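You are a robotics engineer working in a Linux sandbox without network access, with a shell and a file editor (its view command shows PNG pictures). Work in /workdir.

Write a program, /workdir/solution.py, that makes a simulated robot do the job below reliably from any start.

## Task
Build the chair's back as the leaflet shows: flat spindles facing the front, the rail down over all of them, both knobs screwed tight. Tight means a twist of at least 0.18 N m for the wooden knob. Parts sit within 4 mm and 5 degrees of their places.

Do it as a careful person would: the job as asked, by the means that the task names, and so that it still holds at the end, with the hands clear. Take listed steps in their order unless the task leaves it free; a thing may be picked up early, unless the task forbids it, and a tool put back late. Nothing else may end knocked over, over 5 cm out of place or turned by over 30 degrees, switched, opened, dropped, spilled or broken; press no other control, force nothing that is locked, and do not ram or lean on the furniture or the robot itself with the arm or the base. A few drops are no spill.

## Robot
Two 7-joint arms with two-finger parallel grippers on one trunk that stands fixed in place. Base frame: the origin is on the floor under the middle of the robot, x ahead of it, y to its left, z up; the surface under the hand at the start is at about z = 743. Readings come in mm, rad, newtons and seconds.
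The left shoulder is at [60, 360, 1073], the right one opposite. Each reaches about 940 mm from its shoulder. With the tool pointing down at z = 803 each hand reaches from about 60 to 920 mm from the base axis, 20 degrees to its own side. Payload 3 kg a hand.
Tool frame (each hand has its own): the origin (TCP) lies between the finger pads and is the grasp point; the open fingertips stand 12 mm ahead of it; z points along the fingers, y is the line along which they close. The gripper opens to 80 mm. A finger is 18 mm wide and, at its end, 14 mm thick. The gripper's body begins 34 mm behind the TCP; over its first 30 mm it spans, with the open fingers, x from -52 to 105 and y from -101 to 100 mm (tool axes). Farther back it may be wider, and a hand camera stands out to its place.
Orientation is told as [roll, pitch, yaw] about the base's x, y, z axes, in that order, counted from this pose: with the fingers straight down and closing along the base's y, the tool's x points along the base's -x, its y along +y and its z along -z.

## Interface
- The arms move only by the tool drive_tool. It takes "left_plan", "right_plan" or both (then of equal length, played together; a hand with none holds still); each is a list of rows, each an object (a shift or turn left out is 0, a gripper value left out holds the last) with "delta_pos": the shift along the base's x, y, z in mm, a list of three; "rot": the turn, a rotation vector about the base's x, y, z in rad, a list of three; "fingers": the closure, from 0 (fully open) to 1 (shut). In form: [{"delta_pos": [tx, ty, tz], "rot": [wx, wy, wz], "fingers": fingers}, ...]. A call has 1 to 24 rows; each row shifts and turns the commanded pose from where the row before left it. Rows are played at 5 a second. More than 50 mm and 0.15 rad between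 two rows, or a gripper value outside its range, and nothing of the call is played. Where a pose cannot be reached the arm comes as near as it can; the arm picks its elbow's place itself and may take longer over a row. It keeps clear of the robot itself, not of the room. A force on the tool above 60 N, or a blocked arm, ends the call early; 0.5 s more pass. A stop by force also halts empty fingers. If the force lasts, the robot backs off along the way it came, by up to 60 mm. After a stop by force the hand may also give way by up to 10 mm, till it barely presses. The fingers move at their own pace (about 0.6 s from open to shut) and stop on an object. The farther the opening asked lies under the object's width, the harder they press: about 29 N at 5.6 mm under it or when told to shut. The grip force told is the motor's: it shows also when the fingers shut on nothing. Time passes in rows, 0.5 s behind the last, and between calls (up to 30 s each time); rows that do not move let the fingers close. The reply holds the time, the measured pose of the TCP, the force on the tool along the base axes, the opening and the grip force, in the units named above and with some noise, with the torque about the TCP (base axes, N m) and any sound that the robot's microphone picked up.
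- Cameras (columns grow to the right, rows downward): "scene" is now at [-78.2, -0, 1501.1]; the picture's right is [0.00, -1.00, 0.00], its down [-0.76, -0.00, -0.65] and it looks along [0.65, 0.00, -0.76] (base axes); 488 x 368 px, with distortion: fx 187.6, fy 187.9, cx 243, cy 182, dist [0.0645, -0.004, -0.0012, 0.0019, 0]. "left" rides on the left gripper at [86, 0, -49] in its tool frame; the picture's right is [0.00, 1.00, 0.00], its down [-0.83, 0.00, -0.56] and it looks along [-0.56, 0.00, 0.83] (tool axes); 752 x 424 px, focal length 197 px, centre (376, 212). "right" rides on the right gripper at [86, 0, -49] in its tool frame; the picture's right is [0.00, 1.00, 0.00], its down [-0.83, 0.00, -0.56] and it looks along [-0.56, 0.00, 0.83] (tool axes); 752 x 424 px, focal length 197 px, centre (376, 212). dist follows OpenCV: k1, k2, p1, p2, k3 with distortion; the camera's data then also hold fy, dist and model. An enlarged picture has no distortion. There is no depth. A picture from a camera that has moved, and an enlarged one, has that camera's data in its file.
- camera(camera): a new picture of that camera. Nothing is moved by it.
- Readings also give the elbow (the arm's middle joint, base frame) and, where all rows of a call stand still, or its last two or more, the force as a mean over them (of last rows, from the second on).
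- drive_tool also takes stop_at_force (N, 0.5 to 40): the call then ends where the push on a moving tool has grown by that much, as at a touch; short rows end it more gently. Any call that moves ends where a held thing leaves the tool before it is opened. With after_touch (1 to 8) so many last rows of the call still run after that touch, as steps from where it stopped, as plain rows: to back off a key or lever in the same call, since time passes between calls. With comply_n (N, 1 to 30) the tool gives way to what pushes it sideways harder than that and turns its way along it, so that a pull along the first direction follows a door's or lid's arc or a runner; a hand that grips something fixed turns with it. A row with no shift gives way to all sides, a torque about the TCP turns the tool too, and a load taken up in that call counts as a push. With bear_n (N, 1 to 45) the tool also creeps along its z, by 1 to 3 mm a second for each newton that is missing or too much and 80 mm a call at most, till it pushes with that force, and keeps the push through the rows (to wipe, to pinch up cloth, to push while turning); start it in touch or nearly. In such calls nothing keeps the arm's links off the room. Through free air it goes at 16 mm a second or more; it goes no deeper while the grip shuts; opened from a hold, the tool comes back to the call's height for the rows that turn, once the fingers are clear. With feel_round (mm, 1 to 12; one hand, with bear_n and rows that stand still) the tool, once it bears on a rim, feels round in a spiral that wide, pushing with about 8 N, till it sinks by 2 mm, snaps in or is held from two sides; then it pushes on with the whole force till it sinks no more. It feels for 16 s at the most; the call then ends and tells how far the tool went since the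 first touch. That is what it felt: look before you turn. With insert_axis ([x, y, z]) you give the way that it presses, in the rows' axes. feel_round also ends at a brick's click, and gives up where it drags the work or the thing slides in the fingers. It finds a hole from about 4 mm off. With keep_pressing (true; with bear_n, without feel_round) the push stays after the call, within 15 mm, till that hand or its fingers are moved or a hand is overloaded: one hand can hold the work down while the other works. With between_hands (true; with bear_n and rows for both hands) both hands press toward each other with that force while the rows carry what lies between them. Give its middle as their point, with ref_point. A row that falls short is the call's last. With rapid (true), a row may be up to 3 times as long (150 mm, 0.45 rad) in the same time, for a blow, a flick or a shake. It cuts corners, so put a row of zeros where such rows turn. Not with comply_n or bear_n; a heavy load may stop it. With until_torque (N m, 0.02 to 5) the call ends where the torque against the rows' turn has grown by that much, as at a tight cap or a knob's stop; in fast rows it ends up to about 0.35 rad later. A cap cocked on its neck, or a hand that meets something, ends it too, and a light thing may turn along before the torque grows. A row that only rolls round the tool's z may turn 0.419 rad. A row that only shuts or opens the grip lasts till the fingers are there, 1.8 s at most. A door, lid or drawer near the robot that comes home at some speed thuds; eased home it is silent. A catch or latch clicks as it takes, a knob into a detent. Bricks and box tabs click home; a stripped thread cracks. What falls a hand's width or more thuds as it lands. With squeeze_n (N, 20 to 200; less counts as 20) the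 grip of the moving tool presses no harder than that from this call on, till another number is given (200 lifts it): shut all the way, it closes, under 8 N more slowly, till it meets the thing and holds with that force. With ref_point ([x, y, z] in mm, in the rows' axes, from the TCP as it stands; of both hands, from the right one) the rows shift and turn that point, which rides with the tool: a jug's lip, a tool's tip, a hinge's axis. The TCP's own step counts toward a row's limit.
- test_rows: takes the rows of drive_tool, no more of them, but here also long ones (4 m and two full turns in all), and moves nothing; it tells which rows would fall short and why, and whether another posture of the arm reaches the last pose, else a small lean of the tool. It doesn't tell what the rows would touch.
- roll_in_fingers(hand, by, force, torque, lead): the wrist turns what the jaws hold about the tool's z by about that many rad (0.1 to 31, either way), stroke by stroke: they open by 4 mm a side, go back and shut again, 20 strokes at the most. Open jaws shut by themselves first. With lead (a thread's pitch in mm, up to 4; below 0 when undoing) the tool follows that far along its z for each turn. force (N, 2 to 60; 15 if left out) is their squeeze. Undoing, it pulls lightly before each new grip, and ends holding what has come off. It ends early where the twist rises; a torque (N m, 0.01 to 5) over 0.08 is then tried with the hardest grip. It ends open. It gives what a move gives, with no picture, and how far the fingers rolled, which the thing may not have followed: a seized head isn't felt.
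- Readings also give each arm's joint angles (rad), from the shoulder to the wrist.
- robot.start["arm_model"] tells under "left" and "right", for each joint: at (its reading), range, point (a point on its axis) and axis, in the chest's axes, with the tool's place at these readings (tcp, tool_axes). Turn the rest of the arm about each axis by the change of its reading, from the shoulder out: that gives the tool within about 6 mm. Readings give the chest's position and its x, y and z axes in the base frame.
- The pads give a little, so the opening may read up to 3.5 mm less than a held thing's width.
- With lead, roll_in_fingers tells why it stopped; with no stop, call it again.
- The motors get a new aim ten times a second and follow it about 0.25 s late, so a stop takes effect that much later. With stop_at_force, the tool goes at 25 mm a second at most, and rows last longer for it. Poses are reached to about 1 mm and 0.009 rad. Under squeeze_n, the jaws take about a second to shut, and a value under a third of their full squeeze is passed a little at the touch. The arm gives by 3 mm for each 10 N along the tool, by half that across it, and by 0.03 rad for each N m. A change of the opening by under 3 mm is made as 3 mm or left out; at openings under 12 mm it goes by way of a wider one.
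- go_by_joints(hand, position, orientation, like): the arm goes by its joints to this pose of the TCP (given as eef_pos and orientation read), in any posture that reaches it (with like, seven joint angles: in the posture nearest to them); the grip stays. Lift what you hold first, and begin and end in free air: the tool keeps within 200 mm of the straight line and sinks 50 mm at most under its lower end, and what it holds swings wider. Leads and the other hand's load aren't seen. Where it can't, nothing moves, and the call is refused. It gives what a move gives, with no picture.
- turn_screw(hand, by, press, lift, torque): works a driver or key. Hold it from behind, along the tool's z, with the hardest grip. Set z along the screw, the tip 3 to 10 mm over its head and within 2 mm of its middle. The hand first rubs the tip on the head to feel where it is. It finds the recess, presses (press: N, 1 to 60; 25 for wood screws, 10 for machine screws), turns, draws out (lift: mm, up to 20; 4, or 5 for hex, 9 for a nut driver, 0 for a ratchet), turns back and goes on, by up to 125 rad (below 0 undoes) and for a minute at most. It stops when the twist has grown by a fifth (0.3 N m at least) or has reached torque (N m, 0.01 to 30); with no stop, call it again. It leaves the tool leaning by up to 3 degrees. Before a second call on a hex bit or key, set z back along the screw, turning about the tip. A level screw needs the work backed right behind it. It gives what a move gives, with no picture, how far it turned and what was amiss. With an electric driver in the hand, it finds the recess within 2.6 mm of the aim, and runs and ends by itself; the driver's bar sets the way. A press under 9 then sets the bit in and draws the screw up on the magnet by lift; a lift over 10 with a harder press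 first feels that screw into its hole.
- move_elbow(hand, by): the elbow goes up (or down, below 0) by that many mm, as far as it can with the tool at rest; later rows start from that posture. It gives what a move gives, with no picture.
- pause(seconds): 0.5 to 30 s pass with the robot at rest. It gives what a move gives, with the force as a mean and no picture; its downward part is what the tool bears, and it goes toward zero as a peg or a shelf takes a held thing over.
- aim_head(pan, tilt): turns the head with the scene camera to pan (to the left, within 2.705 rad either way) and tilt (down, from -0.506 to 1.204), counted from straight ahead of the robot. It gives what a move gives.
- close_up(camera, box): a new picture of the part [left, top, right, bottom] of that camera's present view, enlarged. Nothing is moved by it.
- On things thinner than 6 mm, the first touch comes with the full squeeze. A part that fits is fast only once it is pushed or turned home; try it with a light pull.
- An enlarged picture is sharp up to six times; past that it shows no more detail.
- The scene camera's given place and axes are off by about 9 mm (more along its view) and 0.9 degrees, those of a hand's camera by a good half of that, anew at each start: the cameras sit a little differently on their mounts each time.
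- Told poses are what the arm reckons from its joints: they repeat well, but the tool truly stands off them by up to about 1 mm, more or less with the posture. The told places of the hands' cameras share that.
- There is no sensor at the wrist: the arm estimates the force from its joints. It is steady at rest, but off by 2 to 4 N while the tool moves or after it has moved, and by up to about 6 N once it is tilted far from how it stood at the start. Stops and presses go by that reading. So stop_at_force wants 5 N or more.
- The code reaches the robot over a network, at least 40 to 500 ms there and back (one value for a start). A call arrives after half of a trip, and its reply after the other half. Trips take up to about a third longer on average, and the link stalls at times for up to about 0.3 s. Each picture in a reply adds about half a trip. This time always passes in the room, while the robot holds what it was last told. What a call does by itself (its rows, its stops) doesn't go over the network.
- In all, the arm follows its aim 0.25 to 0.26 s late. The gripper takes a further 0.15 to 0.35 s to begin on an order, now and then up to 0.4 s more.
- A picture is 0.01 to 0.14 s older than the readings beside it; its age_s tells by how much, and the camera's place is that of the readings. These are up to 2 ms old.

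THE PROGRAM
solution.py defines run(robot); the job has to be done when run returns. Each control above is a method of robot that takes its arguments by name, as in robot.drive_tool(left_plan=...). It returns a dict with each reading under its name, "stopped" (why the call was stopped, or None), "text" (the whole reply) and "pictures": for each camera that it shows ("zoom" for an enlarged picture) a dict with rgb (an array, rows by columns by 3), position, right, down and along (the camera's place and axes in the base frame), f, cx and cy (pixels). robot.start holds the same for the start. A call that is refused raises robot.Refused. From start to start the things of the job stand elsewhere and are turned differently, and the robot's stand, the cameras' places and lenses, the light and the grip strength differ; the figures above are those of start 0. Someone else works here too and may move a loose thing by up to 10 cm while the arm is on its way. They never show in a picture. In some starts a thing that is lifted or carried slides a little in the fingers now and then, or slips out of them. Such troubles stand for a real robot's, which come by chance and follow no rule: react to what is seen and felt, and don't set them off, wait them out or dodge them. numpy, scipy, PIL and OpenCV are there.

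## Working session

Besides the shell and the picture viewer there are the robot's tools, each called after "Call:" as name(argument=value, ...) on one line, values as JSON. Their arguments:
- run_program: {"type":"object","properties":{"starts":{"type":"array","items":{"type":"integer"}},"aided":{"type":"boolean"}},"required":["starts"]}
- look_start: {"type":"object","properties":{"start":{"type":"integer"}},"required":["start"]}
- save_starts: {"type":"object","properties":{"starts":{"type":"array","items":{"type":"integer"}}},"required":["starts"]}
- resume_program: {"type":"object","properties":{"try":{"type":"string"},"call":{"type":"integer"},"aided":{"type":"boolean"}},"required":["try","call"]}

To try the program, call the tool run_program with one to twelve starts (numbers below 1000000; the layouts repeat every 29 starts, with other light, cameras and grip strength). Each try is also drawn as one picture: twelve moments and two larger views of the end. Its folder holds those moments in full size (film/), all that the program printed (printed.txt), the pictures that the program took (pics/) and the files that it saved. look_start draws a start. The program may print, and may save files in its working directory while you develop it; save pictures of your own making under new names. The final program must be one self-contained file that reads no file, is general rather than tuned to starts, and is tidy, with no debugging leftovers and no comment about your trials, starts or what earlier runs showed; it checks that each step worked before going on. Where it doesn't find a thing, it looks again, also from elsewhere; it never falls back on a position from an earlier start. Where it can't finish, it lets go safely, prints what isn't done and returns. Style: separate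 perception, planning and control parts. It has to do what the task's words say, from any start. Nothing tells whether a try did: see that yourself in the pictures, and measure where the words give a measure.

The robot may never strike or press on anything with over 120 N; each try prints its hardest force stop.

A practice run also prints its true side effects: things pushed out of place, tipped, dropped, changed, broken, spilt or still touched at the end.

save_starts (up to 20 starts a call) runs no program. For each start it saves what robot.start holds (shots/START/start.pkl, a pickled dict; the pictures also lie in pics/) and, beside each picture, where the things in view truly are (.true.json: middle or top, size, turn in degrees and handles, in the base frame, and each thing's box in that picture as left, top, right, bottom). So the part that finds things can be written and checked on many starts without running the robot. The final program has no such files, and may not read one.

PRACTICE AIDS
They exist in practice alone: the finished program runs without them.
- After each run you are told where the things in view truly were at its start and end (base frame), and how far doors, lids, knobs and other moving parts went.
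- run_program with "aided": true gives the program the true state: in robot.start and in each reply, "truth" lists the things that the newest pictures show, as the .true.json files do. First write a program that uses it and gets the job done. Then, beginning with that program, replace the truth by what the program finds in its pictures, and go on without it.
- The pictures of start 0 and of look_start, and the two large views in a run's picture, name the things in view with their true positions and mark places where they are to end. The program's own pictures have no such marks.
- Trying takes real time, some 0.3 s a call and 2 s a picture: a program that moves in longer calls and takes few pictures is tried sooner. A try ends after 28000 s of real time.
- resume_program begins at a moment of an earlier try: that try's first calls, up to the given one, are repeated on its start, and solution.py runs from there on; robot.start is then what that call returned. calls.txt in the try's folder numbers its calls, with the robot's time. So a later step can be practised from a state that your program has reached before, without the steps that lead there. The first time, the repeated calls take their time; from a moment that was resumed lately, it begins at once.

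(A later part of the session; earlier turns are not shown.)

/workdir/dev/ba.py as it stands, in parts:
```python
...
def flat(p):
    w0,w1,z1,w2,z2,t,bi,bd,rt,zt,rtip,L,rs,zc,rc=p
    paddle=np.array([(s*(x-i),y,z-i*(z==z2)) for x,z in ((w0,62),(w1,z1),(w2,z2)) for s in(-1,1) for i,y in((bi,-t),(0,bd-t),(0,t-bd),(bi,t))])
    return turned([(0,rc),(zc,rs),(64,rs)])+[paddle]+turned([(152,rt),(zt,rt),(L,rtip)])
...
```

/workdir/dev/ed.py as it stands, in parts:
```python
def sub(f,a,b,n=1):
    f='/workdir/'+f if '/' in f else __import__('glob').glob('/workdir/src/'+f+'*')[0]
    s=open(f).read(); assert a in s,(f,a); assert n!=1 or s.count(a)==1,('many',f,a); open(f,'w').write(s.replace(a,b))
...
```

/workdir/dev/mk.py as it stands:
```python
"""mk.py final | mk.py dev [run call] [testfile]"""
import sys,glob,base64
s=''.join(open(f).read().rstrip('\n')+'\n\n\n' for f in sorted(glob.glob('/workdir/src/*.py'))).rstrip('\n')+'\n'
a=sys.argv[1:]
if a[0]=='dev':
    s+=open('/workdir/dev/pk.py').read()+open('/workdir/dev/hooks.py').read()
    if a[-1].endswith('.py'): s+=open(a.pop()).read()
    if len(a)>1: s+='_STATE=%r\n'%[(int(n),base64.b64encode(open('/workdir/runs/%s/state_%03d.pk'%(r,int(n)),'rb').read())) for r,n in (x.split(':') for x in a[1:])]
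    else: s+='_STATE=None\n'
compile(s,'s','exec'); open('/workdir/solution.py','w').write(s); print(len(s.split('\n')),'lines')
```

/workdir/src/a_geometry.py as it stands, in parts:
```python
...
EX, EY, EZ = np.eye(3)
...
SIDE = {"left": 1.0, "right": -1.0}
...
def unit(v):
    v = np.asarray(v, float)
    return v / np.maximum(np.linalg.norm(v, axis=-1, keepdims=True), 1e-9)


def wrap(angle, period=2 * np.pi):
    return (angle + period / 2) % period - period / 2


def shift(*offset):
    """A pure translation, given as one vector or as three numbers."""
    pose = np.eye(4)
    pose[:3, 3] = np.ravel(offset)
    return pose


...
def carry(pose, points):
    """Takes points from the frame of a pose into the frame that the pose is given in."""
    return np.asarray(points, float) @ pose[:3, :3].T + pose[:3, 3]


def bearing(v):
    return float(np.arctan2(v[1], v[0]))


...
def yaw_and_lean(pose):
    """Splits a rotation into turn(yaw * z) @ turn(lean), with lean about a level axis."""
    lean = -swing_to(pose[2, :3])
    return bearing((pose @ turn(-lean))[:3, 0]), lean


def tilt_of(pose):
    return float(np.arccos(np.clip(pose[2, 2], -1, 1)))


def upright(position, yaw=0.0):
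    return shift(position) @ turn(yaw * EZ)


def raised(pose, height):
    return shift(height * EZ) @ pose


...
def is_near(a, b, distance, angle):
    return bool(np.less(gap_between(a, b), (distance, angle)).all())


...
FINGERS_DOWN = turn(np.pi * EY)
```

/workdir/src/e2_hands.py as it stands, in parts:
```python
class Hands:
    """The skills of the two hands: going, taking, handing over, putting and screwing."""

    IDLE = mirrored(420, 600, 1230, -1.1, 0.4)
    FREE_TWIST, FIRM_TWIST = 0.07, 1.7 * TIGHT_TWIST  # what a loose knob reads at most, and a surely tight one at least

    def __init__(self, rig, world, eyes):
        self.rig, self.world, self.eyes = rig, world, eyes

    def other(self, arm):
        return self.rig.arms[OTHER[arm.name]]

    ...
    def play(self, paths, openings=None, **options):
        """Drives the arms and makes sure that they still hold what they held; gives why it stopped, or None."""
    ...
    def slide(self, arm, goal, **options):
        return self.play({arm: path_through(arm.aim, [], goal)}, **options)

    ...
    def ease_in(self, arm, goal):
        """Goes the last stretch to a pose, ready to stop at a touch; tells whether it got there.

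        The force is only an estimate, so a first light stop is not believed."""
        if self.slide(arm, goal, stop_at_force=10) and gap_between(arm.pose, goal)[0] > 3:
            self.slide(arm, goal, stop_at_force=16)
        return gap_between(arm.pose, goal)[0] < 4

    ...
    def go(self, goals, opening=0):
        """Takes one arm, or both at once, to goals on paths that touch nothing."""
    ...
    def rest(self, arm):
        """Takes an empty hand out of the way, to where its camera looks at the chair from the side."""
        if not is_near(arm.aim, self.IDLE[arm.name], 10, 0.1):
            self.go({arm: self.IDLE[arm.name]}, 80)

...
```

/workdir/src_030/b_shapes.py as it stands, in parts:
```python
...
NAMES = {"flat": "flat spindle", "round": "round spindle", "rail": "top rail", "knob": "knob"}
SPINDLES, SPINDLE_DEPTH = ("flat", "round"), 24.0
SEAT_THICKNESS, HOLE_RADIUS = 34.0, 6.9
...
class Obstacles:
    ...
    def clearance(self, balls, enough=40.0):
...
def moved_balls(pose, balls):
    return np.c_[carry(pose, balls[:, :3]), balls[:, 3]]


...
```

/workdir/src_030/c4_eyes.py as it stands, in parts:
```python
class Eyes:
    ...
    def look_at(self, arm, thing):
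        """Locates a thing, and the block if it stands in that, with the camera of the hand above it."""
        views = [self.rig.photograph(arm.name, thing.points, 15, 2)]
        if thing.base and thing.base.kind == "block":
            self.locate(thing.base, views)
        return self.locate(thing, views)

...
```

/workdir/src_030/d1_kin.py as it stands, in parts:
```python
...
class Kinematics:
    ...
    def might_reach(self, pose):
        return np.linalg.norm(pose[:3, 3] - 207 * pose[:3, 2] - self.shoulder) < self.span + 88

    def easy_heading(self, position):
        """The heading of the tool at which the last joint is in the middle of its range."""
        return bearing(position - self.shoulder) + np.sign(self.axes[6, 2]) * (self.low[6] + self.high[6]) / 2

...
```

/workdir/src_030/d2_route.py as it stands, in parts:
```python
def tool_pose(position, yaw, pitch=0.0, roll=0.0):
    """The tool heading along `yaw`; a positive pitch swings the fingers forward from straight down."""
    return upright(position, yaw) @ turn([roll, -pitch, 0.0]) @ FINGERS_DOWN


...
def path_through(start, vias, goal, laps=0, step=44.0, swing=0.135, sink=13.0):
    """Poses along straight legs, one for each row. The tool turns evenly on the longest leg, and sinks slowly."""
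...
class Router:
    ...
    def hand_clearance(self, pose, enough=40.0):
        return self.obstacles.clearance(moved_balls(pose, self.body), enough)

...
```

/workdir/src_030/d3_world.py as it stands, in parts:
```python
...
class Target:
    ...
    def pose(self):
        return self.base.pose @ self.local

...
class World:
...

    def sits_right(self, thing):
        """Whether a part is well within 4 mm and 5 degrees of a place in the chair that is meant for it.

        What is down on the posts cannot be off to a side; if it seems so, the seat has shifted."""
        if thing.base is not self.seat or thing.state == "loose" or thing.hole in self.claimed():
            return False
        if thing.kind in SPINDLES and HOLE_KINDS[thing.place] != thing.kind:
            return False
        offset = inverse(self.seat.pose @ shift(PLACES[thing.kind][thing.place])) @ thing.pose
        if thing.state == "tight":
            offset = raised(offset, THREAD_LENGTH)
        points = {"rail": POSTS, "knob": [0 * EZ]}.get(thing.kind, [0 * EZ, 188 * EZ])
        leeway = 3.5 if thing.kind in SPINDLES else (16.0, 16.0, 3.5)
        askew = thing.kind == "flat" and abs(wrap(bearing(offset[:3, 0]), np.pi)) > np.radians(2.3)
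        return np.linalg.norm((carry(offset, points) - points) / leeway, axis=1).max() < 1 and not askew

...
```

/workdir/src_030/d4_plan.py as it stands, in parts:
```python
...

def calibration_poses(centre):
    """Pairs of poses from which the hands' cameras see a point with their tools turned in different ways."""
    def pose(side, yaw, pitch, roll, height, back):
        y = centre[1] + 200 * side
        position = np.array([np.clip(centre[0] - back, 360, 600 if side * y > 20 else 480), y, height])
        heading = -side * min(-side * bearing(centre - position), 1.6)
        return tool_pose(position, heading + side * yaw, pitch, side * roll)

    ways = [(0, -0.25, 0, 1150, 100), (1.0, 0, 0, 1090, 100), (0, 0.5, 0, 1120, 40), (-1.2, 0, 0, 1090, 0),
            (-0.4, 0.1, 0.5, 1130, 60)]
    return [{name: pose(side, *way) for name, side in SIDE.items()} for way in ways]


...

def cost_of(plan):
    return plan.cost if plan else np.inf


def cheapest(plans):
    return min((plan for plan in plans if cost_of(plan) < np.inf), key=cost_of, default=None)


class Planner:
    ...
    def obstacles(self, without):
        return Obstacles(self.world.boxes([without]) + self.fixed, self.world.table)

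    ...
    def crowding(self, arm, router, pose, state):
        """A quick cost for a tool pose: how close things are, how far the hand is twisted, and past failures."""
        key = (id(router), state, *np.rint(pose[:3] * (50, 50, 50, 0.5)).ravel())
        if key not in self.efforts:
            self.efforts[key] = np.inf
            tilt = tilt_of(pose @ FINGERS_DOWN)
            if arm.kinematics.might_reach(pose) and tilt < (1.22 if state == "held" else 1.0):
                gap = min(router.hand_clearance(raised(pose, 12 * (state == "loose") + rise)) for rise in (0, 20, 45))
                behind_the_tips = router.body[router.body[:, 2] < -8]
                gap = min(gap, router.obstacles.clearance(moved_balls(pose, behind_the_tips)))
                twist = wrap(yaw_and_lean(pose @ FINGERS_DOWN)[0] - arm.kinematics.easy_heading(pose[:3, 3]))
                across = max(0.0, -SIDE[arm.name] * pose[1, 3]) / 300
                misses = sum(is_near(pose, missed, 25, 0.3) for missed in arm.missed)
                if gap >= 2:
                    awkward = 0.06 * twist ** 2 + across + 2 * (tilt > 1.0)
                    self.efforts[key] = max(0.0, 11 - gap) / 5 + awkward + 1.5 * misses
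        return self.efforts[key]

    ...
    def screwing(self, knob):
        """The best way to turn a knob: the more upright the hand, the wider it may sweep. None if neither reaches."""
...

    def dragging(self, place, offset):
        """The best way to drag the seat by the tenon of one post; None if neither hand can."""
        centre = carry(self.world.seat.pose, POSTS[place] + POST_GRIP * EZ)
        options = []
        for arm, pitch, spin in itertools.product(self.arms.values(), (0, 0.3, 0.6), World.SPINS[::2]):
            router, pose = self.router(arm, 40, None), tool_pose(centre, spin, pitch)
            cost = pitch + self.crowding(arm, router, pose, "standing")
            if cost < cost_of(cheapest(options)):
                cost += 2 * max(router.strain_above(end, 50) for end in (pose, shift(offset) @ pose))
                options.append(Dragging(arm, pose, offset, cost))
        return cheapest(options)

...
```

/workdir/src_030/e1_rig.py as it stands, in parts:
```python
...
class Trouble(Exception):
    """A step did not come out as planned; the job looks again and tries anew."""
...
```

Call:
resume_program(try="030_start314", call=428, aided=true)

```text
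start 314: the program ran to its end; ended at 732 s after 0 calls; force stops 0; side effects: chair knob1 is still touched; picture: runs/033_start314/film.png
truly, at the start (base frame, mm): chair seat middle [623.0, -184.0, 854.0], turned 176.0 degrees; round spindle middle [239.0, -398.0, 842.0], turned -99.0 degrees; flat spindle middle [429.0, -427.0, 842.0], turned -123.0 degrees; round spindle middle [287.0, -405.0, 842.0], turned -99.0 degrees; flat spindle middle [476.0, -434.0, 842.0], turned -99.0 degrees; round spindle middle [334.0, -412.0, 842.0], turned -99.0 degrees; flat spindle middle [584.0, -478.0, 743.0], turned -51.0 degrees; round spindle middle [382.0, -420.0, 842.0], turned -99.0 degrees; top rail middle [462.0, 119.0, 755.0], turned -10.0 degrees; wooden knob middle [450.0, 262.0, 751.0], turned -119.0 degrees; wooden knob middle [639.0, 263.0, 751.0], turned -120.0 degrees; spindle block middle [382.0, -420.0, 755.0], turned -9.0 degrees
truly, at the end (base frame, mm): chair seat middle [622.0, -184.0, 854.0], turned 176.0 degrees; round spindle middle [746.0, -320.0, 842.0], turned -81.0 degrees; flat spindle middle [612.0, -334.0, 842.0], turned -175.0 degrees; round spindle middle [657.0, -334.0, 842.0], turned -103.0 degrees; flat spindle middle [525.0, -319.0, 842.0], turned 178.0 degrees; round spindle middle [569.0, -329.0, 842.0], turned -75.0 degrees; flat spindle middle [701.0, -330.0, 842.0], turned 4.0 degrees; round spindle middle [482.0, -303.0, 842.0], turned -108.0 degrees; top rail middle [615.0, -307.0, 940.0], turned 176.0 degrees; wooden knob middle [438.0, -282.0, 972.0], turned -149.0 degrees; wooden knob middle [639.0, 263.0, 751.0], turned -120.0 degrees; spindle block middle [382.0, -420.0, 755.0], turned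 -9.0 degrees
chair seat [622.0, -184.0, 854.0] 176.0 0
flat spindle [612.0, -334.0, 842.0] -175.0 0
flat spindle [525.0, -319.0, 842.0] 178.0 0
flat spindle [701.0, -330.0, 842.0] 4.0 0
top rail [615.0, -307.0, 940.0] 176.0 0
```

Call:
resume_program(try="030_start314", call=427, aided=true)

```text
start 314: the program ran to its end; ended at 727 s after 0 calls; force stops 0; side effects: chair knob1 is still touched; picture: runs/034_start314/film.png
truly, at the start (base frame, mm): chair seat middle [623.0, -184.0, 854.0], turned 176.0 degrees; round spindle middle [239.0, -398.0, 842.0], turned -99.0 degrees; flat spindle middle [429.0, -427.0, 842.0], turned -123.0 degrees; round spindle middle [287.0, -405.0, 842.0], turned -99.0 degrees; flat spindle middle [476.0, -434.0, 842.0], turned -99.0 degrees; round spindle middle [334.0, -412.0, 842.0], turned -99.0 degrees; flat spindle middle [584.0, -478.0, 743.0], turned -51.0 degrees; round spindle middle [382.0, -420.0, 842.0], turned -99.0 degrees; top rail middle [462.0, 119.0, 755.0], turned -10.0 degrees; wooden knob middle [450.0, 262.0, 751.0], turned -119.0 degrees; wooden knob middle [639.0, 263.0, 751.0], turned -120.0 degrees; spindle block middle [382.0, -420.0, 755.0], turned -9.0 degrees
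truly, at the end (base frame, mm): chair seat middle [623.0, -184.0, 854.0], turned 176.0 degrees; round spindle middle [747.0, -319.0, 842.0], turned -94.0 degrees; flat spindle middle [614.0, -334.0, 842.0], turned 176.0 degrees; round spindle middle [658.0, -334.0, 842.0], turned -109.0 degrees; flat spindle middle [527.0, -319.0, 842.0], turned 177.0 degrees; round spindle middle [570.0, -329.0, 842.0], turned -64.0 degrees; flat spindle middle [702.0, -329.0, 842.0], turned -2.0 degrees; round spindle middle [484.0, -303.0, 842.0], turned -109.0 degrees; top rail middle [616.0, -307.0, 940.0], turned 176.0 degrees; wooden knob middle [439.0, -282.0, 972.0], turned -90.0 degrees; wooden knob middle [639.0, 263.0, 751.0], turned -120.0 degrees; spindle block middle [382.0, -420.0, 755.0], turned -9.0 degrees
chair seat [623.0, -184.0, 854.0] 176.0 0
flat spindle [614.0, -334.0, 842.0] 176.0 0
flat spindle [527.0, -319.0, 842.0] 177.0 0
flat spindle [702.0, -329.0, 842.0] -2.0 0
top rail [616.0, -307.0, 940.0] 176.0 0
```

```bash
cd /workdir && python3 dev/mk.py final && cat src/d1_kin.py src/d2_route.py; sed -n 135,244p src/b_shapes.py | grep -n "def hand_boxes" -A48; grep -n "def tool_pose" -A8 src/a_geometry.py;  grep -n "def yaw_and_lean" -A8 src/a_geometry.py
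```

```text
2475 lines
# ======================================================================================
# Planning
# ======================================================================================


class Kinematics:
    """The chain of one arm: where its links are, and which joint angles follow a path."""

    LIMIT_MARGIN = 0.07
    STRETCH_MARGIN = 5.0
    ROOM_FOR_EASE = np.array([0.45, 0.45, 0.45, 0.2, 0.45, 0.45, 0.45])
    FOREARM = [(0, 0, 58), (0, 45, 52), (0, 88, 52), (55, 88, 42), (105, 80, 42), (150, 55, 50), (200, 15, 62),
               (255, 0, 62), (310, 0, 62)]  # balls: how far from the wrist, how far to the side, and the radius

    def __init__(self, model, chest):
        self.rest = np.array(model["at"], float)
        self.low, self.high = np.array(model["range"], float).T
        self.points = carry(chest, model["point"])
        self.axes = unit(np.array(model["axis"], float) @ chest[:3, :3].T)
        self.tool = shift(carry(chest, model["tcp"]))
        self.tool[:3, :3] = chest[:3, :3] @ Rotation.from_matrix(np.array(model["tool_axes"]).T).as_matrix()
        self.shoulder = self.points[0]
        self.span = np.linalg.norm(np.diff(self.points[[0, 3, 4]], axis=0), axis=1).sum()

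    def might_reach(self, pose):
        return np.linalg.norm(pose[:3, 3] - 207 * pose[:3, 2] - self.shoulder) < self.span + 88

    def easy_heading(self, position):
        """The heading of the tool at which the last joint is in the middle of its range."""
        return bearing(position - self.shoulder) + np.sign(self.axes[6, 2]) * (self.low[6] + self.high[6]) / 2

    def forward(self, joints):
        """The pose of the tool, and a point on and the direction of each joint's axis."""
        rotation, origin = np.eye(3), np.zeros(3)
        points, axes = np.empty((7, 3)), np.empty((7, 3))
        for i, change in enumerate(joints - self.rest):
            points[i], axes[i] = rotation @ self.points[i] + origin, rotation @ self.axes[i]
            rotation = rotation @ cv2.Rodrigues(self.axes[i] * change)[0]
            origin = points[i] - rotation @ self.points[i]
        pose = shift(origin)
        pose[:3, :3] = rotation
        return pose @ self.tool, points, axes

    def solve(self, pose, joints, righting):
        """Joint angles for a pose; None if out of reach. Like the robot, it changes the given ones as little as
        it can and keeps off their limits. `righting`, from 0 to 1, also draws the elbow upright."""
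        low, high = self.low + self.LIMIT_MARGIN, self.high - self.LIMIT_MARGIN
        for attempt in range(14):
            tool, points, axes = self.forward(joints)
            error = np.r_[(pose[:3, 3] - tool[:3, 3]) / 400, cv2.Rodrigues(pose[:3, :3] @ tool[:3, :3].T)[0].ravel()]
            if np.abs(error).max() < 1e-3:
                stretched = np.linalg.norm(points[4] - points[0]) > self.span - self.STRETCH_MARGIN
                return None if stretched else joints
            jacobian = np.vstack([np.cross(axes, tool[:3, 3] - points).T / 400, axes.T])
            solver = jacobian.T @ np.linalg.inv(jacobian @ jacobian.T + 1e-3 * np.eye(6))
            ease = 0.5 * (np.clip(joints, low + 0.25, high - 0.25) - joints)
            ease[2] -= righting * joints[2] * (attempt < 3)
            step = solver @ error + (ease - solver @ (jacobian @ ease)) * (attempt < 8)
            joints = np.clip(joints + step / max(1.0, np.abs(step).max() / 0.4), low, high)
        return None

    def follow(self, poses, joints, righting=0.0):
        """Joint angles for each pose of a path; None if the arm cannot follow it."""
        postures = []
        for pose in poses:
            joints = self.solve(pose, joints, righting)
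            if joints is None:
                return None
            postures.append(joints)
        return postures

    def strain(self, joints):
        """0 for an easy posture, rising to about 1 at a joint's limit or at full stretch."""
        points = self.forward(joints)[1]
        slack = (np.minimum(joints - self.low, self.high - joints) / self.ROOM_FOR_EASE).min()
        stretch = np.linalg.norm(points[4] - points[0]) - self.span
        twist = max(0.0, abs(joints[4]) - 1.7)
        return max(0.0, 1 - slack) + max(0.0, 1 + stretch / 40) + twist

    def balls(self, joints):
        """Balls (x, y, z, radius) that cover the forearm and the wrist."""
        tool, points, axes = self.forward(joints)
        elbow, wrist, back = points[3], points[4], -tool[:3, 2]
        forearm, inward = axes[4] * np.sign(axes[4] @ (elbow - wrist)), -axes[5] * np.sign(self.shoulder[1])
        balls = [(*elbow, 85)] + [(*(tool[:3, 3] + reach * back), 54) for reach in (155, 205, 250)]
        balls += [(*(wrist + reach * forearm + side * inward), radius) for reach, side, radius in self.FOREARM]
        return np.array(balls)


def tool_pose(position, yaw, pitch=0.0, roll=0.0):
    """The tool heading along `yaw`; a positive pitch swings the fingers forward from straight down."""
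    return upright(position, yaw) @ turn([roll, -pitch, 0.0]) @ FINGERS_DOWN


def mirrored(x, y, z, yaw, pitch=0.0):
    """A pose of the left hand, and its mirror image for the right hand."""
    return {name: tool_pose((x, side * y, z), side * yaw, pitch) for name, side in SIDE.items()}


def path_through(start, vias, goal, laps=0, step=44.0, swing=0.135, sink=13.0):
    """Poses along straight legs, one for each row. The tool turns evenly on the longest leg, and sinks slowly."""
    (yaw0, lean0), (yaw1, lean1) = yaw_and_lean(start @ FINGERS_DOWN), yaw_and_lean(goal @ FINGERS_DOWN)
    yaw = wrap(yaw1 - yaw0) + 2 * np.pi * laps

    def attitude(share):
        return turn((yaw0 + share * yaw) * EZ) @ turn(lean0 + share * (lean1 - lean0)) @ FINGERS_DOWN

    rate = max(gap_between(attitude(t), attitude(t + 0.05))[1] / 0.05 for t in (0.0, 0.5, 0.95))
    stops = np.array([start[:3, 3], *vias, goal[:3, 3]])
    legs = np.diff(stops, axis=0)
    turning = int(np.argmax(np.linalg.norm(legs[:, :2], axis=1)))
    poses = []
    for i, leg in enumerate(legs):
        count = int(np.ceil(max(np.linalg.norm(leg) / step, -leg[2] / sink, rate / swing * (i == turning), 1e-3)))
        for t in np.arange(1, count + 1) / count:
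            poses.append(shift(stops[i] + t * leg) @ attitude(t if i == turning else float(i > turning)))
        if i < len(legs) - 1:
            poses.append(poses[-1])
    return poses


def sweeping(pose, first, last, step):
    """Poses, one for each row, that turn the tool about the vertical through it from one angle to another."""
    angles = np.linspace(first, last, int(abs(last - first) / step) + 2)[1:]
    return [upright(pose[:3, 3], angle) @ shift(-pose[:3, 3]) @ pose for angle in angles]


class Router:
    """Finds poses and paths on which one arm, with what it holds, touches nothing."""

    def __init__(self, kinematics, obstacles, opening, load=None):
        self.kinematics, self.obstacles = kinematics, obstacles
        self.body = np.vstack([PALM_BALLS, finger_balls(opening)] + ([] if load is None else [load]))
        self.strains = {}

    def hand_clearance(self, pose, enough=40.0):
        return self.obstacles.clearance(moved_balls(pose, self.body), enough)

    def arm_clearance(self, joints):
        return self.obstacles.clearance(self.kinematics.balls(joints))

    def postures(self, pose):
        """The postures, with the elbow upright, in which the arm can stand at a pose."""
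        chain = self.kinematics
        if not chain.might_reach(pose):
            return []
        found = []
        for laps in self.laps(chain.tool, chain.rest, pose):
            joints = chain.follow(path_through(chain.tool, [], pose, laps, 200.0, 0.5, 200.0), chain.rest, 1.0)
            if joints is not None and self.arm_clearance(joints[-1]) > 0:
                found.append(joints[-1])
        return found

    def strain(self, pose):
        """How awkward a pose is for the arm: 0 at ease, 1 or more at a limit or near a thing, infinite out of reach."""
        key = tuple(np.rint(pose[:3] * (50, 50, 50, 0.5)).ravel())
        if key not in self.strains:
            self.strains[key] = min((self.kinematics.strain(joints) + max(0.0, 2 - self.arm_clearance(joints) / 12)
                                     for joints in self.postures(pose)), default=np.inf)
        return self.strains[key]

    def strain_above(self, pose, height):
        """The strain of going straight down to a pose from a height above it."""
        strain = self.strain(pose)
        return strain if strain == np.inf else max(strain, self.strain(raised(pose, height)))

    def laps(self, start, joints, goal):
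        """Whole turns to add to the shortest turn so that the last joint may stay in its range."""
        chain = self.kinematics
        yaw = wrap(yaw_and_lean(goal @ FINGERS_DOWN)[0] - yaw_and_lean(start @ FINGERS_DOWN)[0])
        sweep = wrap(bearing(goal[:3, 3] - chain.shoulder) - bearing(start[:3, 3] - chain.shoulder))
        middle, half = (chain.high[6] + chain.low[6]) / 2, (chain.high[6] - chain.low[6]) / 2
        off = {laps: abs(joints[6] + np.sign(chain.axes[6, 2]) * (yaw + 2 * np.pi * laps - sweep) - middle)
               for laps in (0, -1, 1)}
        return [laps for laps in sorted(off, key=off.get) if off[laps] < half + 0.3]

    def lifted_clear(self, pose, least):
        """A pose at least so far above the given one, and higher if it takes that to get the load clear."""
        poses = [raised(pose, rise) for rise in (least, 120, 200)]
        return next((one for one in poses if self.hand_clearance(one) > 2), poses[0])

    def is_free(self, start, poses, margin):
        """Whether the hand keeps its distance on a path; near both ends it may be as close as it is there."""
        ends = [(pose, min(self.hand_clearance(pose), margin) - 2.5) for pose in (start, poses[-1])]
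        for i in sorted(range(len(poses)), key=lambda i: (i % 4, i)):
            needed = min(margin, *(base + 0.15 * np.linalg.norm(poses[i][:3, 3] - end[:3, 3]) for end, base in ends))
            if self.hand_clearance(poses[i]) < needed:
                return False
        return True

    def posture_after(self, poses, joints):
        """The joint angles at the end of a path; None if the arm cannot follow it, or would touch something."""
        postures = self.kinematics.follow(poses, joints)
        least = min(0.0, self.arm_clearance(joints) - 3)
        return postures[-1] if postures and min(map(self.arm_clearance, postures)) > least else None

    def detours(self, position, other):
        """Via points near one end of a move: none, to the sides, and above it."""
        inward = unit((self.kinematics.shoulder - position) * (1, 1, 0))
        beyond = max(0.0, np.linalg.norm((self.kinematics.shoulder - position)[:2]) - 680)
        rises = sorted({40.0, 110.0, 220.0, 300.0, max(40.0, other[2] - position[2])})
        offsets = [rise * EZ for rise in rises] + list(ring(75.0, 12.0, 8))
        offsets += [rise * EZ + beyond * inward for rise in rises if beyond > 20]
        return [[]] + [[position + offset] for offset in offsets if position[2] + offset[2] < 1330]

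    def route(self, start, joints, goal, margin):
        """The shortest free path that the arm can follow, as poses for rows; None if there is none."""
        if self.hand_clearance(goal) < -1 or not self.postures(goal):
            return None
        a, b = start[:3, 3], goal[:3, 3]
        ways = [first + last for first in self.detours(a, b) for last in self.detours(b, a)]
        ways.sort(key=lambda vias: np.linalg.norm(np.diff([a, *vias, b], axis=0), axis=1).sum() + 30 * len(vias))
        for laps, vias in itertools.product(self.laps(start, joints, goal), ways):
            if self.is_free(start, path_through(start, vias, goal, laps, 14.0, 0.09), margin):
                poses = path_through(start, vias, goal, laps)
                if self.posture_after(poses, joints) is not None:
                    return poses
        return None

    def righting(self, pose, joints):
        """A pose at or above the given one where the arm has room to right its elbow, and the posture for that."""
        for spot in (raised(pose, rise) for rise in (0, 60, 150, 250, 350)):
            way = path_through(pose, [], spot, step=20.0)
            before = self.posture_after(way, joints)
            if before is None or not self.is_free(pose, way, 6.0):
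                break
            for after in self.postures(spot):
                postures = np.linspace(before, after, 11)
                tools = [self.kinematics.forward(posture)[0] for posture in postures]
                room = 5 + max(gap_between(tool, spot)[0] + 200 * gap_between(tool, spot)[1] for tool in tools) / 2
                free = all(self.hand_clearance(tool, room + 1) > room for tool in tools)
                if free and abs(after - before)[6] < np.pi and min(map(self.arm_clearance, postures)) > 0:
                    return spot, after
        return None


67:def hand_boxes(opening):
68-    """The parts of the hand that can hide things from a camera, in the tool's frame."""
69-    out = opening / 2
70-    finger = [((-9.5, out - 0.5, -7), (9.5, out + 15, 13)), ((-11, out + 7, -38), (11, out + 27, -7))]
71-    return [box(low, high, 0, turn(angle * EZ)) for low, high in finger for angle in (0, np.pi)] + [
72-        box((-31, -104, -110), (31, 104, -35))]
73-
74-
75-@dataclass(eq=False)
76-class Thing:
77-    """A thing of the job. Its state is "loose", "standing" (in some hole), "held", "fitted" or "tight";
78-    `base` is the thing that bears it, and `place` the number of the hole or post. `claims` are the holes,
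79-    each as its base's kind and its number, that have to be empty for a hand to get at it where it has fallen."""
80-    kind: str
81-    pose: np.ndarray
82-    state: str = "loose"
83-    base: object = None
84-    place: int = None
85-    claims: tuple = ()
86-
87-    @property
88-    def shape(self):
89-        return SHAPES[self.kind]
90-
91-    @property
92-    def points(self):
93-        return carry(self.pose, self.shape.points)
94-
95-    @property
96-    def middle(self):
97-        return carry(self.pose, self.shape.middle)
98-
99-    @property
100-    def hole(self):
101-        """The hole that a spindle stands in; None for everything else."""
102-        return (self.base.kind, self.place) if self.kind in SPINDLES and self.place is not None else None
103-
104-    def pieces(self):
105-        return [carry(self.pose, piece) for piece in self.shape.pieces]
106-
107-    def boxes(self):
108-        return moved_boxes(self.pose, self.shape.boxes)
109-
110-
74:def yaw_and_lean(pose):
75-    """Splits a rotation into turn(yaw * z) @ turn(lean), with lean about a level axis."""
76-    lean = -swing_to(pose[2, :3])
77-    return bearing((pose @ turn(-lean))[:3, 0]), lean
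78-
79-
80-def tilt_of(pose):
81-    return float(np.arccos(np.clip(pose[2, 2], -1, 1)))
82-
```

```bash
cd /workdir && cat dev/i4.py dev/par.sh; sed -n 135,175p src/b_shapes.py
```

```text
"""Plays the job's decisions from a saved state, with ideal hands."""
src=open('/workdir/dev/f2.py').read(); exec(src[:src.index("if __name__")])
class Ideal:
    def __init__(s,j): s.j=j; s.w=j.world; s.arms=j.arms; s.log=[]
    def P(s): return Planner(s.w,s.arms)
    def clear(s,arm):
        o=s.arms[OTHER[arm.name]]
        if gap_between(o.aim,IDLE[o.name])[0]>1: move(s.P(),o,IDLE[o.name],80,s.log)
    def take(s,a,x,g):
        if s.w.sits_right(x): x.state='fitted'; return
        s.clear(a); take=g.tool_to_take(x); pl=s.P()
        s.log.append('|%s%s%s%s'%(x.kind[:2],x.hole[0][0]+str(x.hole[1]) if x.hole else '@%d'%inverse(g.grip)[0 if x.kind=='rail' else 2,3],a.name[0].upper(),'p%.0f'%(10*tilt_of(take@FINGERS_DOWN)) if tilt_of(take@FINGERS_DOWN)>.1 else ''))
        move(pl,a,raised(take,rise_over(x)),g.opening,s.log); descend(pl,a,take,s.log); a.opening=g.width; a.aim=a.pose=take; a.hold(x,g); a.aim=a.pose=pl.pilot(a).lifted_clear(take,45); a.hold(x,g)
    def hand_over(s,a,g):
        b=s.arms[OTHER[a.name]]; x=a.held; pl=s.P(); s.clear(a); move(pl,a,a.grasp.tool_at(g.pose),a.grasp.width,s.log); x.pose=g.pose
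        move(pl,b,g.next_hold.tool_at(g.pose@shift(55*EZ)),g.next_hold.opening,s.log); a.held=None; b.aim=b.pose=g.next_hold.tool_at(g.pose); b.hold(x,g.next_hold); a.aim=a.pose=a.aim@shift(-60*EZ); s.log.append('h'); b.opening=g.next_hold.width; a.opening=a.grasp.width+33
        if os.environ.get('V'): s.log.append('\n meet '+desc(a.aim)+desc(b.aim)+str(x.pose[:3,0])+'\n')
    def put(s,a,g):
        x=a.held; s.clear(a); pl=s.P(); move(pl,a,g.lookout(x.kind,a.grasp),a.grasp.width,s.log); descend(pl,a,a.grasp.tool_at(g.pose),s.log); a.opening=a.grasp.opening; a.held=None; a.aim=a.pose=raised(a.grasp.tool_at(g.pose),50)
        x.pose,x.state,x.base,x.place=g.pose,g.state,g.base,g.place; t=tilt_of(a.pose@FINGERS_DOWN); s.log.append(g.state[0]+g.base.kind[0]+str(g.place if g.place is not None else '')+('p%.0f'%(10*t) if t>.1 else ''))
    def drag(s,a,pose,offset):
        place=int(carry(inverse(s.w.seat.pose),pose[:3,3])[0]>0)
        for x,y in zip(s.w.things,s.w.after_dragging(place,offset).things): x.pose=y.pose
        s.log.append('DRAG')
    def screw(s,k,plan): k.state='tight'
def play(j,until=None):
    j.hands=h=Ideal(j); t0=time.time(); ok='OK'
    try:
        for n in range(80):
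            j.unsure=False
            if until and until() or not j.step(): break
        else: ok='LOOP'
    except Trouble as t: ok='FAIL '+str(t)[-12:]
    return ok+' %.0fs '%(time.time()-t0)+' '.join(h.log)
if __name__=='__main__':
    for a in sys.argv[1:]:
        if ':' not in a:
            i=int(a); j=Job.__new__(Job); j.world=world_of(i,int(os.environ.get('FLIP',0))); j.arms={h:Arm(h,start(i)) for h in HANDS}; j.flats_checked=True
            L=play(j).split('|'); import re
            print(i,L[0],*[x for x in L[1:] if not re.fullmatch(r'(fl|ro)b\d[LR] fs\d|(kn@18|ra@0)[LR] fs\d',re.sub(r' ?\(.*?\)','',x).strip())],flush=True); continue
        r,n,*f=a.split(':'); j=state(r,int(n))
        for x in j.world.every('rail')*len(f): x.pose=x.pose@shift(36*EZ)@turn(np.pi*EY)
        print(a,play(j),flush=True)
#!/bin/bash
# par.sh script firstargs -- runs on even/odd layouts
export OMP_NUM_THREADS=1 OPENBLAS_NUM_THREADS=1
timeout 560 python3 "$@" $(seq 0 2 28) > /tmp/a.txt 2>&1 & timeout 560 python3 "$@" $(seq 1 2 28) > /tmp/b.txt 2>&1; wait; cat /tmp/a.txt /tmp/b.txt | sort -n -s
    outline = np.vstack([rear[:, :2], flank, np.array(flank) * (-1, 1)])
    bodies = [[np.vstack([np.c_[outline, np.full(len(outline), z)] for z in (0.5 - SEAT_THICKNESS, -2.0)])]]
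    boxes = [box((-210, -329, -SEAT_THICKNESS), (210, -36, 0))] + [
        box((-40, -70, -SEAT_THICKNESS), (40, 0, 0), 0, upright(back_curve(x) + 28.6 * EY, back_heading(x)))
        for x in 75.0 * np.arange(-2, 3)]
    post = [(0, 12), (6, 12), (13, 8.3), (30, 14.8), (48, 16), (72, 9.5), (80, 12.5), (88, 8.8), (150, 11.8),
            (150, 5.3), (183.5, 5.3), (185, 4.3)] + STUD_PROFILE
    for at in POSTS:
        bodies.append(turned(post, at))
        boxes += [rod(16, 0, 85, at), rod(12, 85, 150, at), rod(5.5, 150, STUD_HEIGHT, at)]
    return Shape(bodies, boxes, mouths=[(at, HOLE_RADIUS) for at in HOLES], grain=3.5)


def rail_shape():
    section = [(0, y * side, z) for side in (-1, 1) for y, z in ((12, 0), (13, 1), (13, 34.5), (11.3, 36))]
    spine = back_curve(np.linspace(-199.5, 199.5, 21))
    pieces = [np.vstack([a + section, b + section]) for a, b in zip(spine, spine[1:])]
    boxes = [box((0, -13, 0), (np.linalg.norm(b - a), 13, RAIL_HEIGHT), 0, upright(a, bearing(b - a)))
             for a, b in zip(spine[::2], spine[2::2])]
    balls = np.vstack([np.c_[back_curve(np.linspace(-188, 188, 30)) + z * EZ, np.full(30, 13.0)] for z in (13, 23)])
    return Shape([pieces], boxes, balls, [(at + RAIL_HEIGHT * EZ, 5.8) for at in POSTS], 4.0)


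def knob_shape():
    profile = [(0, 11.1), (3, 10.9), (5.5, 8.9), (14.4, 15.4), (21.6, 14.2), (28.2, 5.9)]
    return Shape([turned(profile)], [rod(15.5, 0, 28)], ball_grid([0], [0], [14], 15), grain=1.0)


def block_shape():
    low, high = (-175, -30, -BLOCK_HEIGHT), (175, 30, 0)
    mouths = [(foot + BLOCK_DEPTH * EZ, HOLE_RADIUS) for foot in SOCKETS["block"]]
    return Shape([[corners(low, high)]], [box(low, high)], mouths=mouths)


SHAPES = {"round": round_spindle_shape(), "flat": flat_spindle_shape(), "seat": seat_shape(),
          "rail": rail_shape(), "knob": knob_shape(), "block": block_shape(),
          "stud": Shape([turned(STUD_PROFILE)], [], grain=0.4),
          "underside": Shape([], [], mouths=[(at, 5.5) for at in HOLES])}

# The ways in which each kind can rest on a level top, as the direction in its own frame that points up.
WAYS_UP = {"seat": [EZ], "block": [EZ], "rail": [EZ],
```

```bash
cd /workdir && sed -n 175,200p src/b_shapes.py; cat dev/f2.py | head -40; cat dev/ed.py
```

```text
WAYS_UP = {"seat": [EZ], "block": [EZ], "rail": [EZ],
           "knob": [EZ, unit((0, 1, 0.32)), unit((0, 1, -0.12)), unit((0, 1, -1.34)), -EZ],
           "round": [unit((0, 1, -0.039))], "flat": [EY, unit((1, 0, 0.084))]}


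def resting(kind, up, spot, yaw):
    """The pose of a thing that rests on a level top with its middle above `spot`."""
    attitude = turn(yaw * EZ) @ turn(-swing_to(up))
    middle = carry(attitude, SHAPES[kind].middle)
    return shift(np.asarray(spot) - (*middle[:2], carry(attitude, SHAPES[kind].points)[:, 2].min())) @ attitude


PALM_BALLS = np.vstack([
    ball_grid([-8, 8], np.linspace(-86, 86, 15), [-50], 16),
    ball_grid([-15, 15], np.linspace(-86, 86, 11), [-68, -92], 17),
    [(92, 0, -61, 28), (55, 0, -86, 16), (-40, -10, -58, 16), (-40, 10, -58, 16), (10, -65, -135, 32)]])
CAMERA_BOX = box((30, -25, -98), (115, 25, -35))


def finger_balls(opening):
    """Balls that cover both fingers, in the tool's frame."""
    one = np.vstack([ball_grid([-6, 0, 6], [3, 11.5], [-2, 9], 3), ball_grid([-4, 4], [13], [-11], 6),
                     ball_grid([-4, 4], [17], [-20, -30], 7)]) + (0, opening / 2, 0, 0)
    return np.vstack([one, one * (1, -1, 1, 1)])


exec(open('/workdir/dev/ds.py').read())
import os; sys.path.insert(0,'dev'); from lay import things
def world_of(i,flip=0):
    th,leaf=true_things(things(i)); w=World(); w.things=th; w.seat=w.every('seat')[0]; w.clutter=[]; w.seat_home=w.seat.middle; w.table_top=corners((230,-700,0),(1150,800,0))
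    if leaf:
        F,h,_=leaf; w.clutter=[(F@shift(0,0,hh/2-h[2]),np.array([h[0]-d,h[1]-d,hh/2]),0) for d,hh in ((0,70),(25,150),(55,280))]
    sp=[t for t in th if t.state=='standing']
    if not w.every('block'):
        r=w.every('round'); th.append(Thing('block',upright(r[3].pose[:3,3]+25*EZ,bearing(r[3].middle-r[0].middle))))
    b=w.every('block')[0]
    for t in sp: t.base=b; t.place=int(round(carry(inverse(b.pose),t.middle)[0]/48))+3
    for t in w.every('flat','loose'):
        t.pose=resting('flat',WAYS_UP['flat'][i%29==24],(*t.middle[:2],w.table),0); t.pose=resting('flat',WAYS_UP['flat'][i%29==24],(*t.middle[:2],w.table),np.radians([x for x in things(i) if x['tilt']>20][0]['yaw'])-np.pi/2*(i%29!=24)+flip*np.pi-bearing(t.pose[:3,2]))
    return w
C={}
_f=Router.is_free
def is_free(self,*a):
    r=_f(self,*a); C['free' if r else 'blk']=C.get('free' if r else 'blk',0)+1; C['R']=self; return r
Router.is_free=is_free
_g=Kinematics.follow
def follow(self,*a):
    r=_g(self,*a); C['fol']=C.get('fol',0)+(r is not None); return r
Kinematics.follow=follow
def desc(T): y,l=yaw_and_lean(T@FINGERS_DOWN); return str(np.r_[T[:3,3],np.degrees([y,*l])].round().astype(int))
def move(pl,arm,goal,op,log):
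    C.clear(); p=pl.route(arm,goal,op)
    if p is None:
        R=C.pop('R',None)
        if os.environ.get('V'): log.append('\n   '+str((arm.name,bool(arm.held),dict(C),desc(arm.aim),desc(goal),str(arm.joints),R and str(np.r_[R.hand_clearance(arm.aim),R.hand_clearance(goal)])))+'\n')
    if p is None: log.append('NOROUTE'); arm.joints=(pl.router(arm,op,None).postures(goal) or [arm.joints])[0]
    else: arm.joints=arm.kinematics.follow(p,arm.joints)[-1]
    arm.aim=arm.pose=goal
    if arm.elbow_lean>0.3:
        arm.opening=op; r=pl.pilot(arm,op).righting(goal,arm.joints); N[0]+=1
        if not r: log.append('NORIGHT%.1f'%arm.joints[2])
        else:
            rise=r[0][2,3]-goal[2,3]
            q=arm.kinematics.follow(path_through(r[0],[],goal),r[1])
            if rise or arm.elbow_lean>1 or abs(r[1][2])>0.3: log.append('(%.1f^%d>%.1f)'%(arm.joints[2],rise,q[-1][2] if q else 9))
            if q: arm.joints=q[-1]
def sub(f,a,b,n=1):
    f='/workdir/'+f if '/' in f else __import__('glob').glob('/workdir/src/'+f+'*')[0]
    s=open(f).read(); assert a in s,(f,a); assert n!=1 or s.count(a)==1,('many',f,a); open(f,'w').write(s.replace(a,b))
def between(f,a,b,new):
    f=__import__('glob').glob('/workdir/src/'+f+'*')[0]; s=open(f).read(); i=s.index(a); j=s.index(b,i) if b else len(s)
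    open(f,'w').write(s[:i]+new+s[j:])
```

```bash
cd /workdir && cat > /tmp/e.py <<'EOF'
import sys; sys.path.insert(0,'/workdir/dev')
from ed import *
sub('d3','''        askew = thing.kind == "flat" and abs(wrap(bearing(offset[:3, 0]), np.pi)) > np.radians(2.3)
''','''        askew = thing.kind == "flat" and self.skew_of(thing) > 2.3
''')
sub('d3','''    def sits_right(self, thing):''','''    def skew_of(self, flat):
        """By how many degrees a flat spindle is turned from facing the front."""
        return np.degrees(abs(wrap(bearing(flat.pose[:3, 0]) - bearing(self.seat.pose[:3, 0]), np.pi)))

    def sits_right(self, thing):''')
sub('d4','''def cost_of(plan):''','''@dataclass
class Visit:
    """A plan to bring an empty hand, its fingers so far open, to a pose at a flat spindle under the rail."""
    arm: object
    pose: np.ndarray
    opening: float
    cost: float


def cost_of(plan):''')
sub('d4','''    def dragging(self, place, offset):''','''    def visiting(self, flat, ways, opening):
        """The best of some ways to visit a flat spindle, each a list of poses; None if neither hand can go any."""
        options = []
        for arm, poses in itertools.product(self.arms.values(), ways):
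            router = self.router(arm, opening, flat)
            gap = min(map(router.hand_clearance, poses))
            if gap > 4:
                cost = self.awkwardness(arm, poses[0], gap) + 2 * max(map(router.strain, poses))
                options.append(Visit(arm, poses[0], opening, cost + tilt_of(poses[0] @ FINGERS_DOWN)))
        return cheapest(options)

    def inspecting(self, flat):
        """Where a hand's camera looks past the rail at a paddle, halfway between its face and its edge."""
        headings = bearing(self.world.seat.pose[:3, 0]) + np.arange(0.5, 4) * np.pi / 2
        ways = [[upright(flat.pose[:3, 3], heading) @ tool_pose((-140, 0, 295), 0, pitch) @ shift(-CAMERA_PLACE)]
                for heading in headings for pitch in (0, 0.3, -0.3)]
        return self.visiting(flat, ways, 50)

    def squaring(self, flat):
        """Where a hand starts from to press both fingertips against a paddle's face, from the front or the rear."""
        headings = bearing(self.world.seat.pose[:3, 1]) + np.array([0, np.pi])
        ways = [[facing_paddle(flat, tool_pose((0, 0, 0), heading, pitch), gap) for gap in (45, 0)]
                for heading in headings for pitch in (1.0, 1.15, 1.3, 1.45)]
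        return self.visiting(flat, ways, 15)

    def dragging(self, place, offset):''')
sub('d4','''            self.efforts[key] = np.inf
            tilt = tilt_of(pose @ FINGERS_DOWN)
            if arm.kinematics.might_reach(pose) and tilt < (1.22 if state == "held" else 1.0):
                gap = min(router.hand_clearance(raised(pose, 12 * (state == "loose") + rise)) for rise in (0, 20, 45))
                behind_the_tips = router.body[router.body[:, 2] < -8]
                gap = min(gap, router.obstacles.clearance(moved_balls(pose, behind_the_tips)))
                twist = wrap(yaw_and_lean(pose @ FINGERS_DOWN)[0] - arm.kinematics.easy_heading(pose[:3, 3]))
                across = max(0.0, -SIDE[arm.name] * pose[1, 3]) / 300
                misses = sum(is_near(pose, missed, 25, 0.3) for missed in arm.missed)
                if gap >= 2:
                    awkward = 0.06 * twist ** 2 + across + 2 * (tilt > 1.0)
                    self.efforts[key] = max(0.0, 11 - gap) / 5 + awkward + 1.5 * misses
''','''            self.efforts[key] = np.inf
            tilt = tilt_of(pose @ FINGERS_DOWN)
            if arm.kinematics.might_reach(pose) and tilt < (1.22 if state == "held" else 1.0):
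                gap = min(router.hand_clearance(raised(pose, 12 * (state == "loose") + rise)) for rise in (0, 20, 45))
                behind_the_tips = router.body[router.body[:, 2] < -8]
                gap = min(gap, router.obstacles.clearance(moved_balls(pose, behind_the_tips)))
                if gap >= 2:
                    self.efforts[key] = awkwardness(arm, pose, gap) + 2 * (tilt > 1.0)
''')
sub('d4','''        """A quick cost for a tool pose: how close things are, how far the hand is twisted, and past failures."""
        key''','''        """A quick cost for going down to a tool pose."""
        key''')
sub('d4','self.awkwardness(','awkwardness(')
sub('d4','''def cost_of(plan):''','''def awkwardness(arm, pose, gap):
    """A cost for a tool pose that leaves a gap to things: for closeness, twist, reaching across, and past failures."""
    twist = wrap(yaw_and_lean(pose @ FINGERS_DOWN)[0] - arm.kinematics.easy_heading(pose[:3, 3]))
    across = max(0.0, -SIDE[arm.name] * pose[1, 3]) / 300
    misses = sum(is_near(pose, missed, 25, 0.3) for missed in arm.missed)
    return max(0.0, 11 - gap) / 5 + 0.06 * twist ** 2 + across + 1.5 * misses


def cost_of(plan):''')
sub('d4','''def calibration_poses(centre):''','''def facing_paddle(flat, tool, gap):
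    """The pose at which a tool that leans like the given one has its fingertips `gap` before a paddle's face."""
    spot = carry(flat.pose, 122 * EZ) - (gap + PADDLE_THICKNESS / 2) * unit(tool[:3, 2] * (1, 1, 0))
    return shift(spot - carry(tool, (-9, 0, 12))) @ tool


def calibration_poses(centre):''')
sub('b_','''SPINDLES, SPINDLE_DEPTH = ("flat", "round"), 24.0''','''SPINDLES, SPINDLE_DEPTH, PADDLE_THICKNESS = ("flat", "round"), 24.0, 10.6''')
sub('b_','''CAMERA_BOX = box((30, -25, -98), (115, 25, -35))''','''CAMERA_PLACE, CAMERA_BOX = np.array([86.0, 0.0, -49.0]), box((30, -25, -98), (115, 25, -35))''')
sub('e2','''    """The skills of the two hands: going, taking, handing over, putting and screwing."""''','''    """The skills of the two hands: going, taking, handing over, putting, screwing and squaring."""''')
open('/workdir/src/e2_hands.py','a').write('''
    def visit(self, flat, plan):
        """Takes a hand to a flat spindle under the rail, and locates that."""
        self.rest(self.other(plan.arm))
        self.go({plan.arm: plan.pose}, plan.opening)
        if not self.eyes.look_at(plan.arm, flat):
            raise Trouble("the flat spindle does not show")

    def square(self, flat, arm):
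        """Presses both fingertips lightly against the paddle before them, so that it turns to lie flat on them."""
        start = arm.aim
        near, goal = (facing_paddle(flat, start, gap) for gap in (10, -4))
        if self.ease_in(arm, near):
            self.play({arm: path_through(arm.aim, [], goal, step=1.5)}, stop_at_force=10)
            self.play({arm: path_through(arm.aim, [], near, step=1.5)})
        self.slide(arm, start)
''')
EOF
python3 /tmp/e.py; tail -c 1300 src/e2_hands.py | head -12; grep -n "FINGERS_DOWN =" src/a_geometry.py;  grep -n "def carry" -A4 src/a_geometry.py; grep -n "def shift" -A6 src/a_geometry.py
```

```text
GTH - 2 else max(0.0, height - 1)
        twist = self.run_down(plan, middle, travel) if self.ease_in(arm, middle) else 0.0
        self.slide(arm, raised(arm.aim, 50))
        knob.pose, knob.state = raised(knob.pose, -travel), "tight"
        if not (self.eyes.look_at(arm, knob) and self.world.sits_right(knob) and twist):
            knob.state = "fitted"
            raise Trouble("the knob has not come tight")
        print(f"A knob is down on the rail and holds a twist of about {twist:.2f} N m.")

    def visit(self, flat, plan):
        """Takes a hand to a flat spindle under the rail, and locates that."""
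        self.rest(self.other(plan.arm))
110:FINGERS_DOWN = turn(np.pi * EY)
57:def carry(pose, points):
58-    """Takes points from the frame of a pose into the frame that the pose is given in."""
59-    return np.asarray(points, float) @ pose[:3, :3].T + pose[:3, 3]
60-
61-
39:def shift(*offset):
40-    """A pure translation, given as one vector or as three numbers."""
41-    pose = np.eye(4)
42-    pose[:3, 3] = np.ravel(offset)
43-    return pose
44-
45-
```

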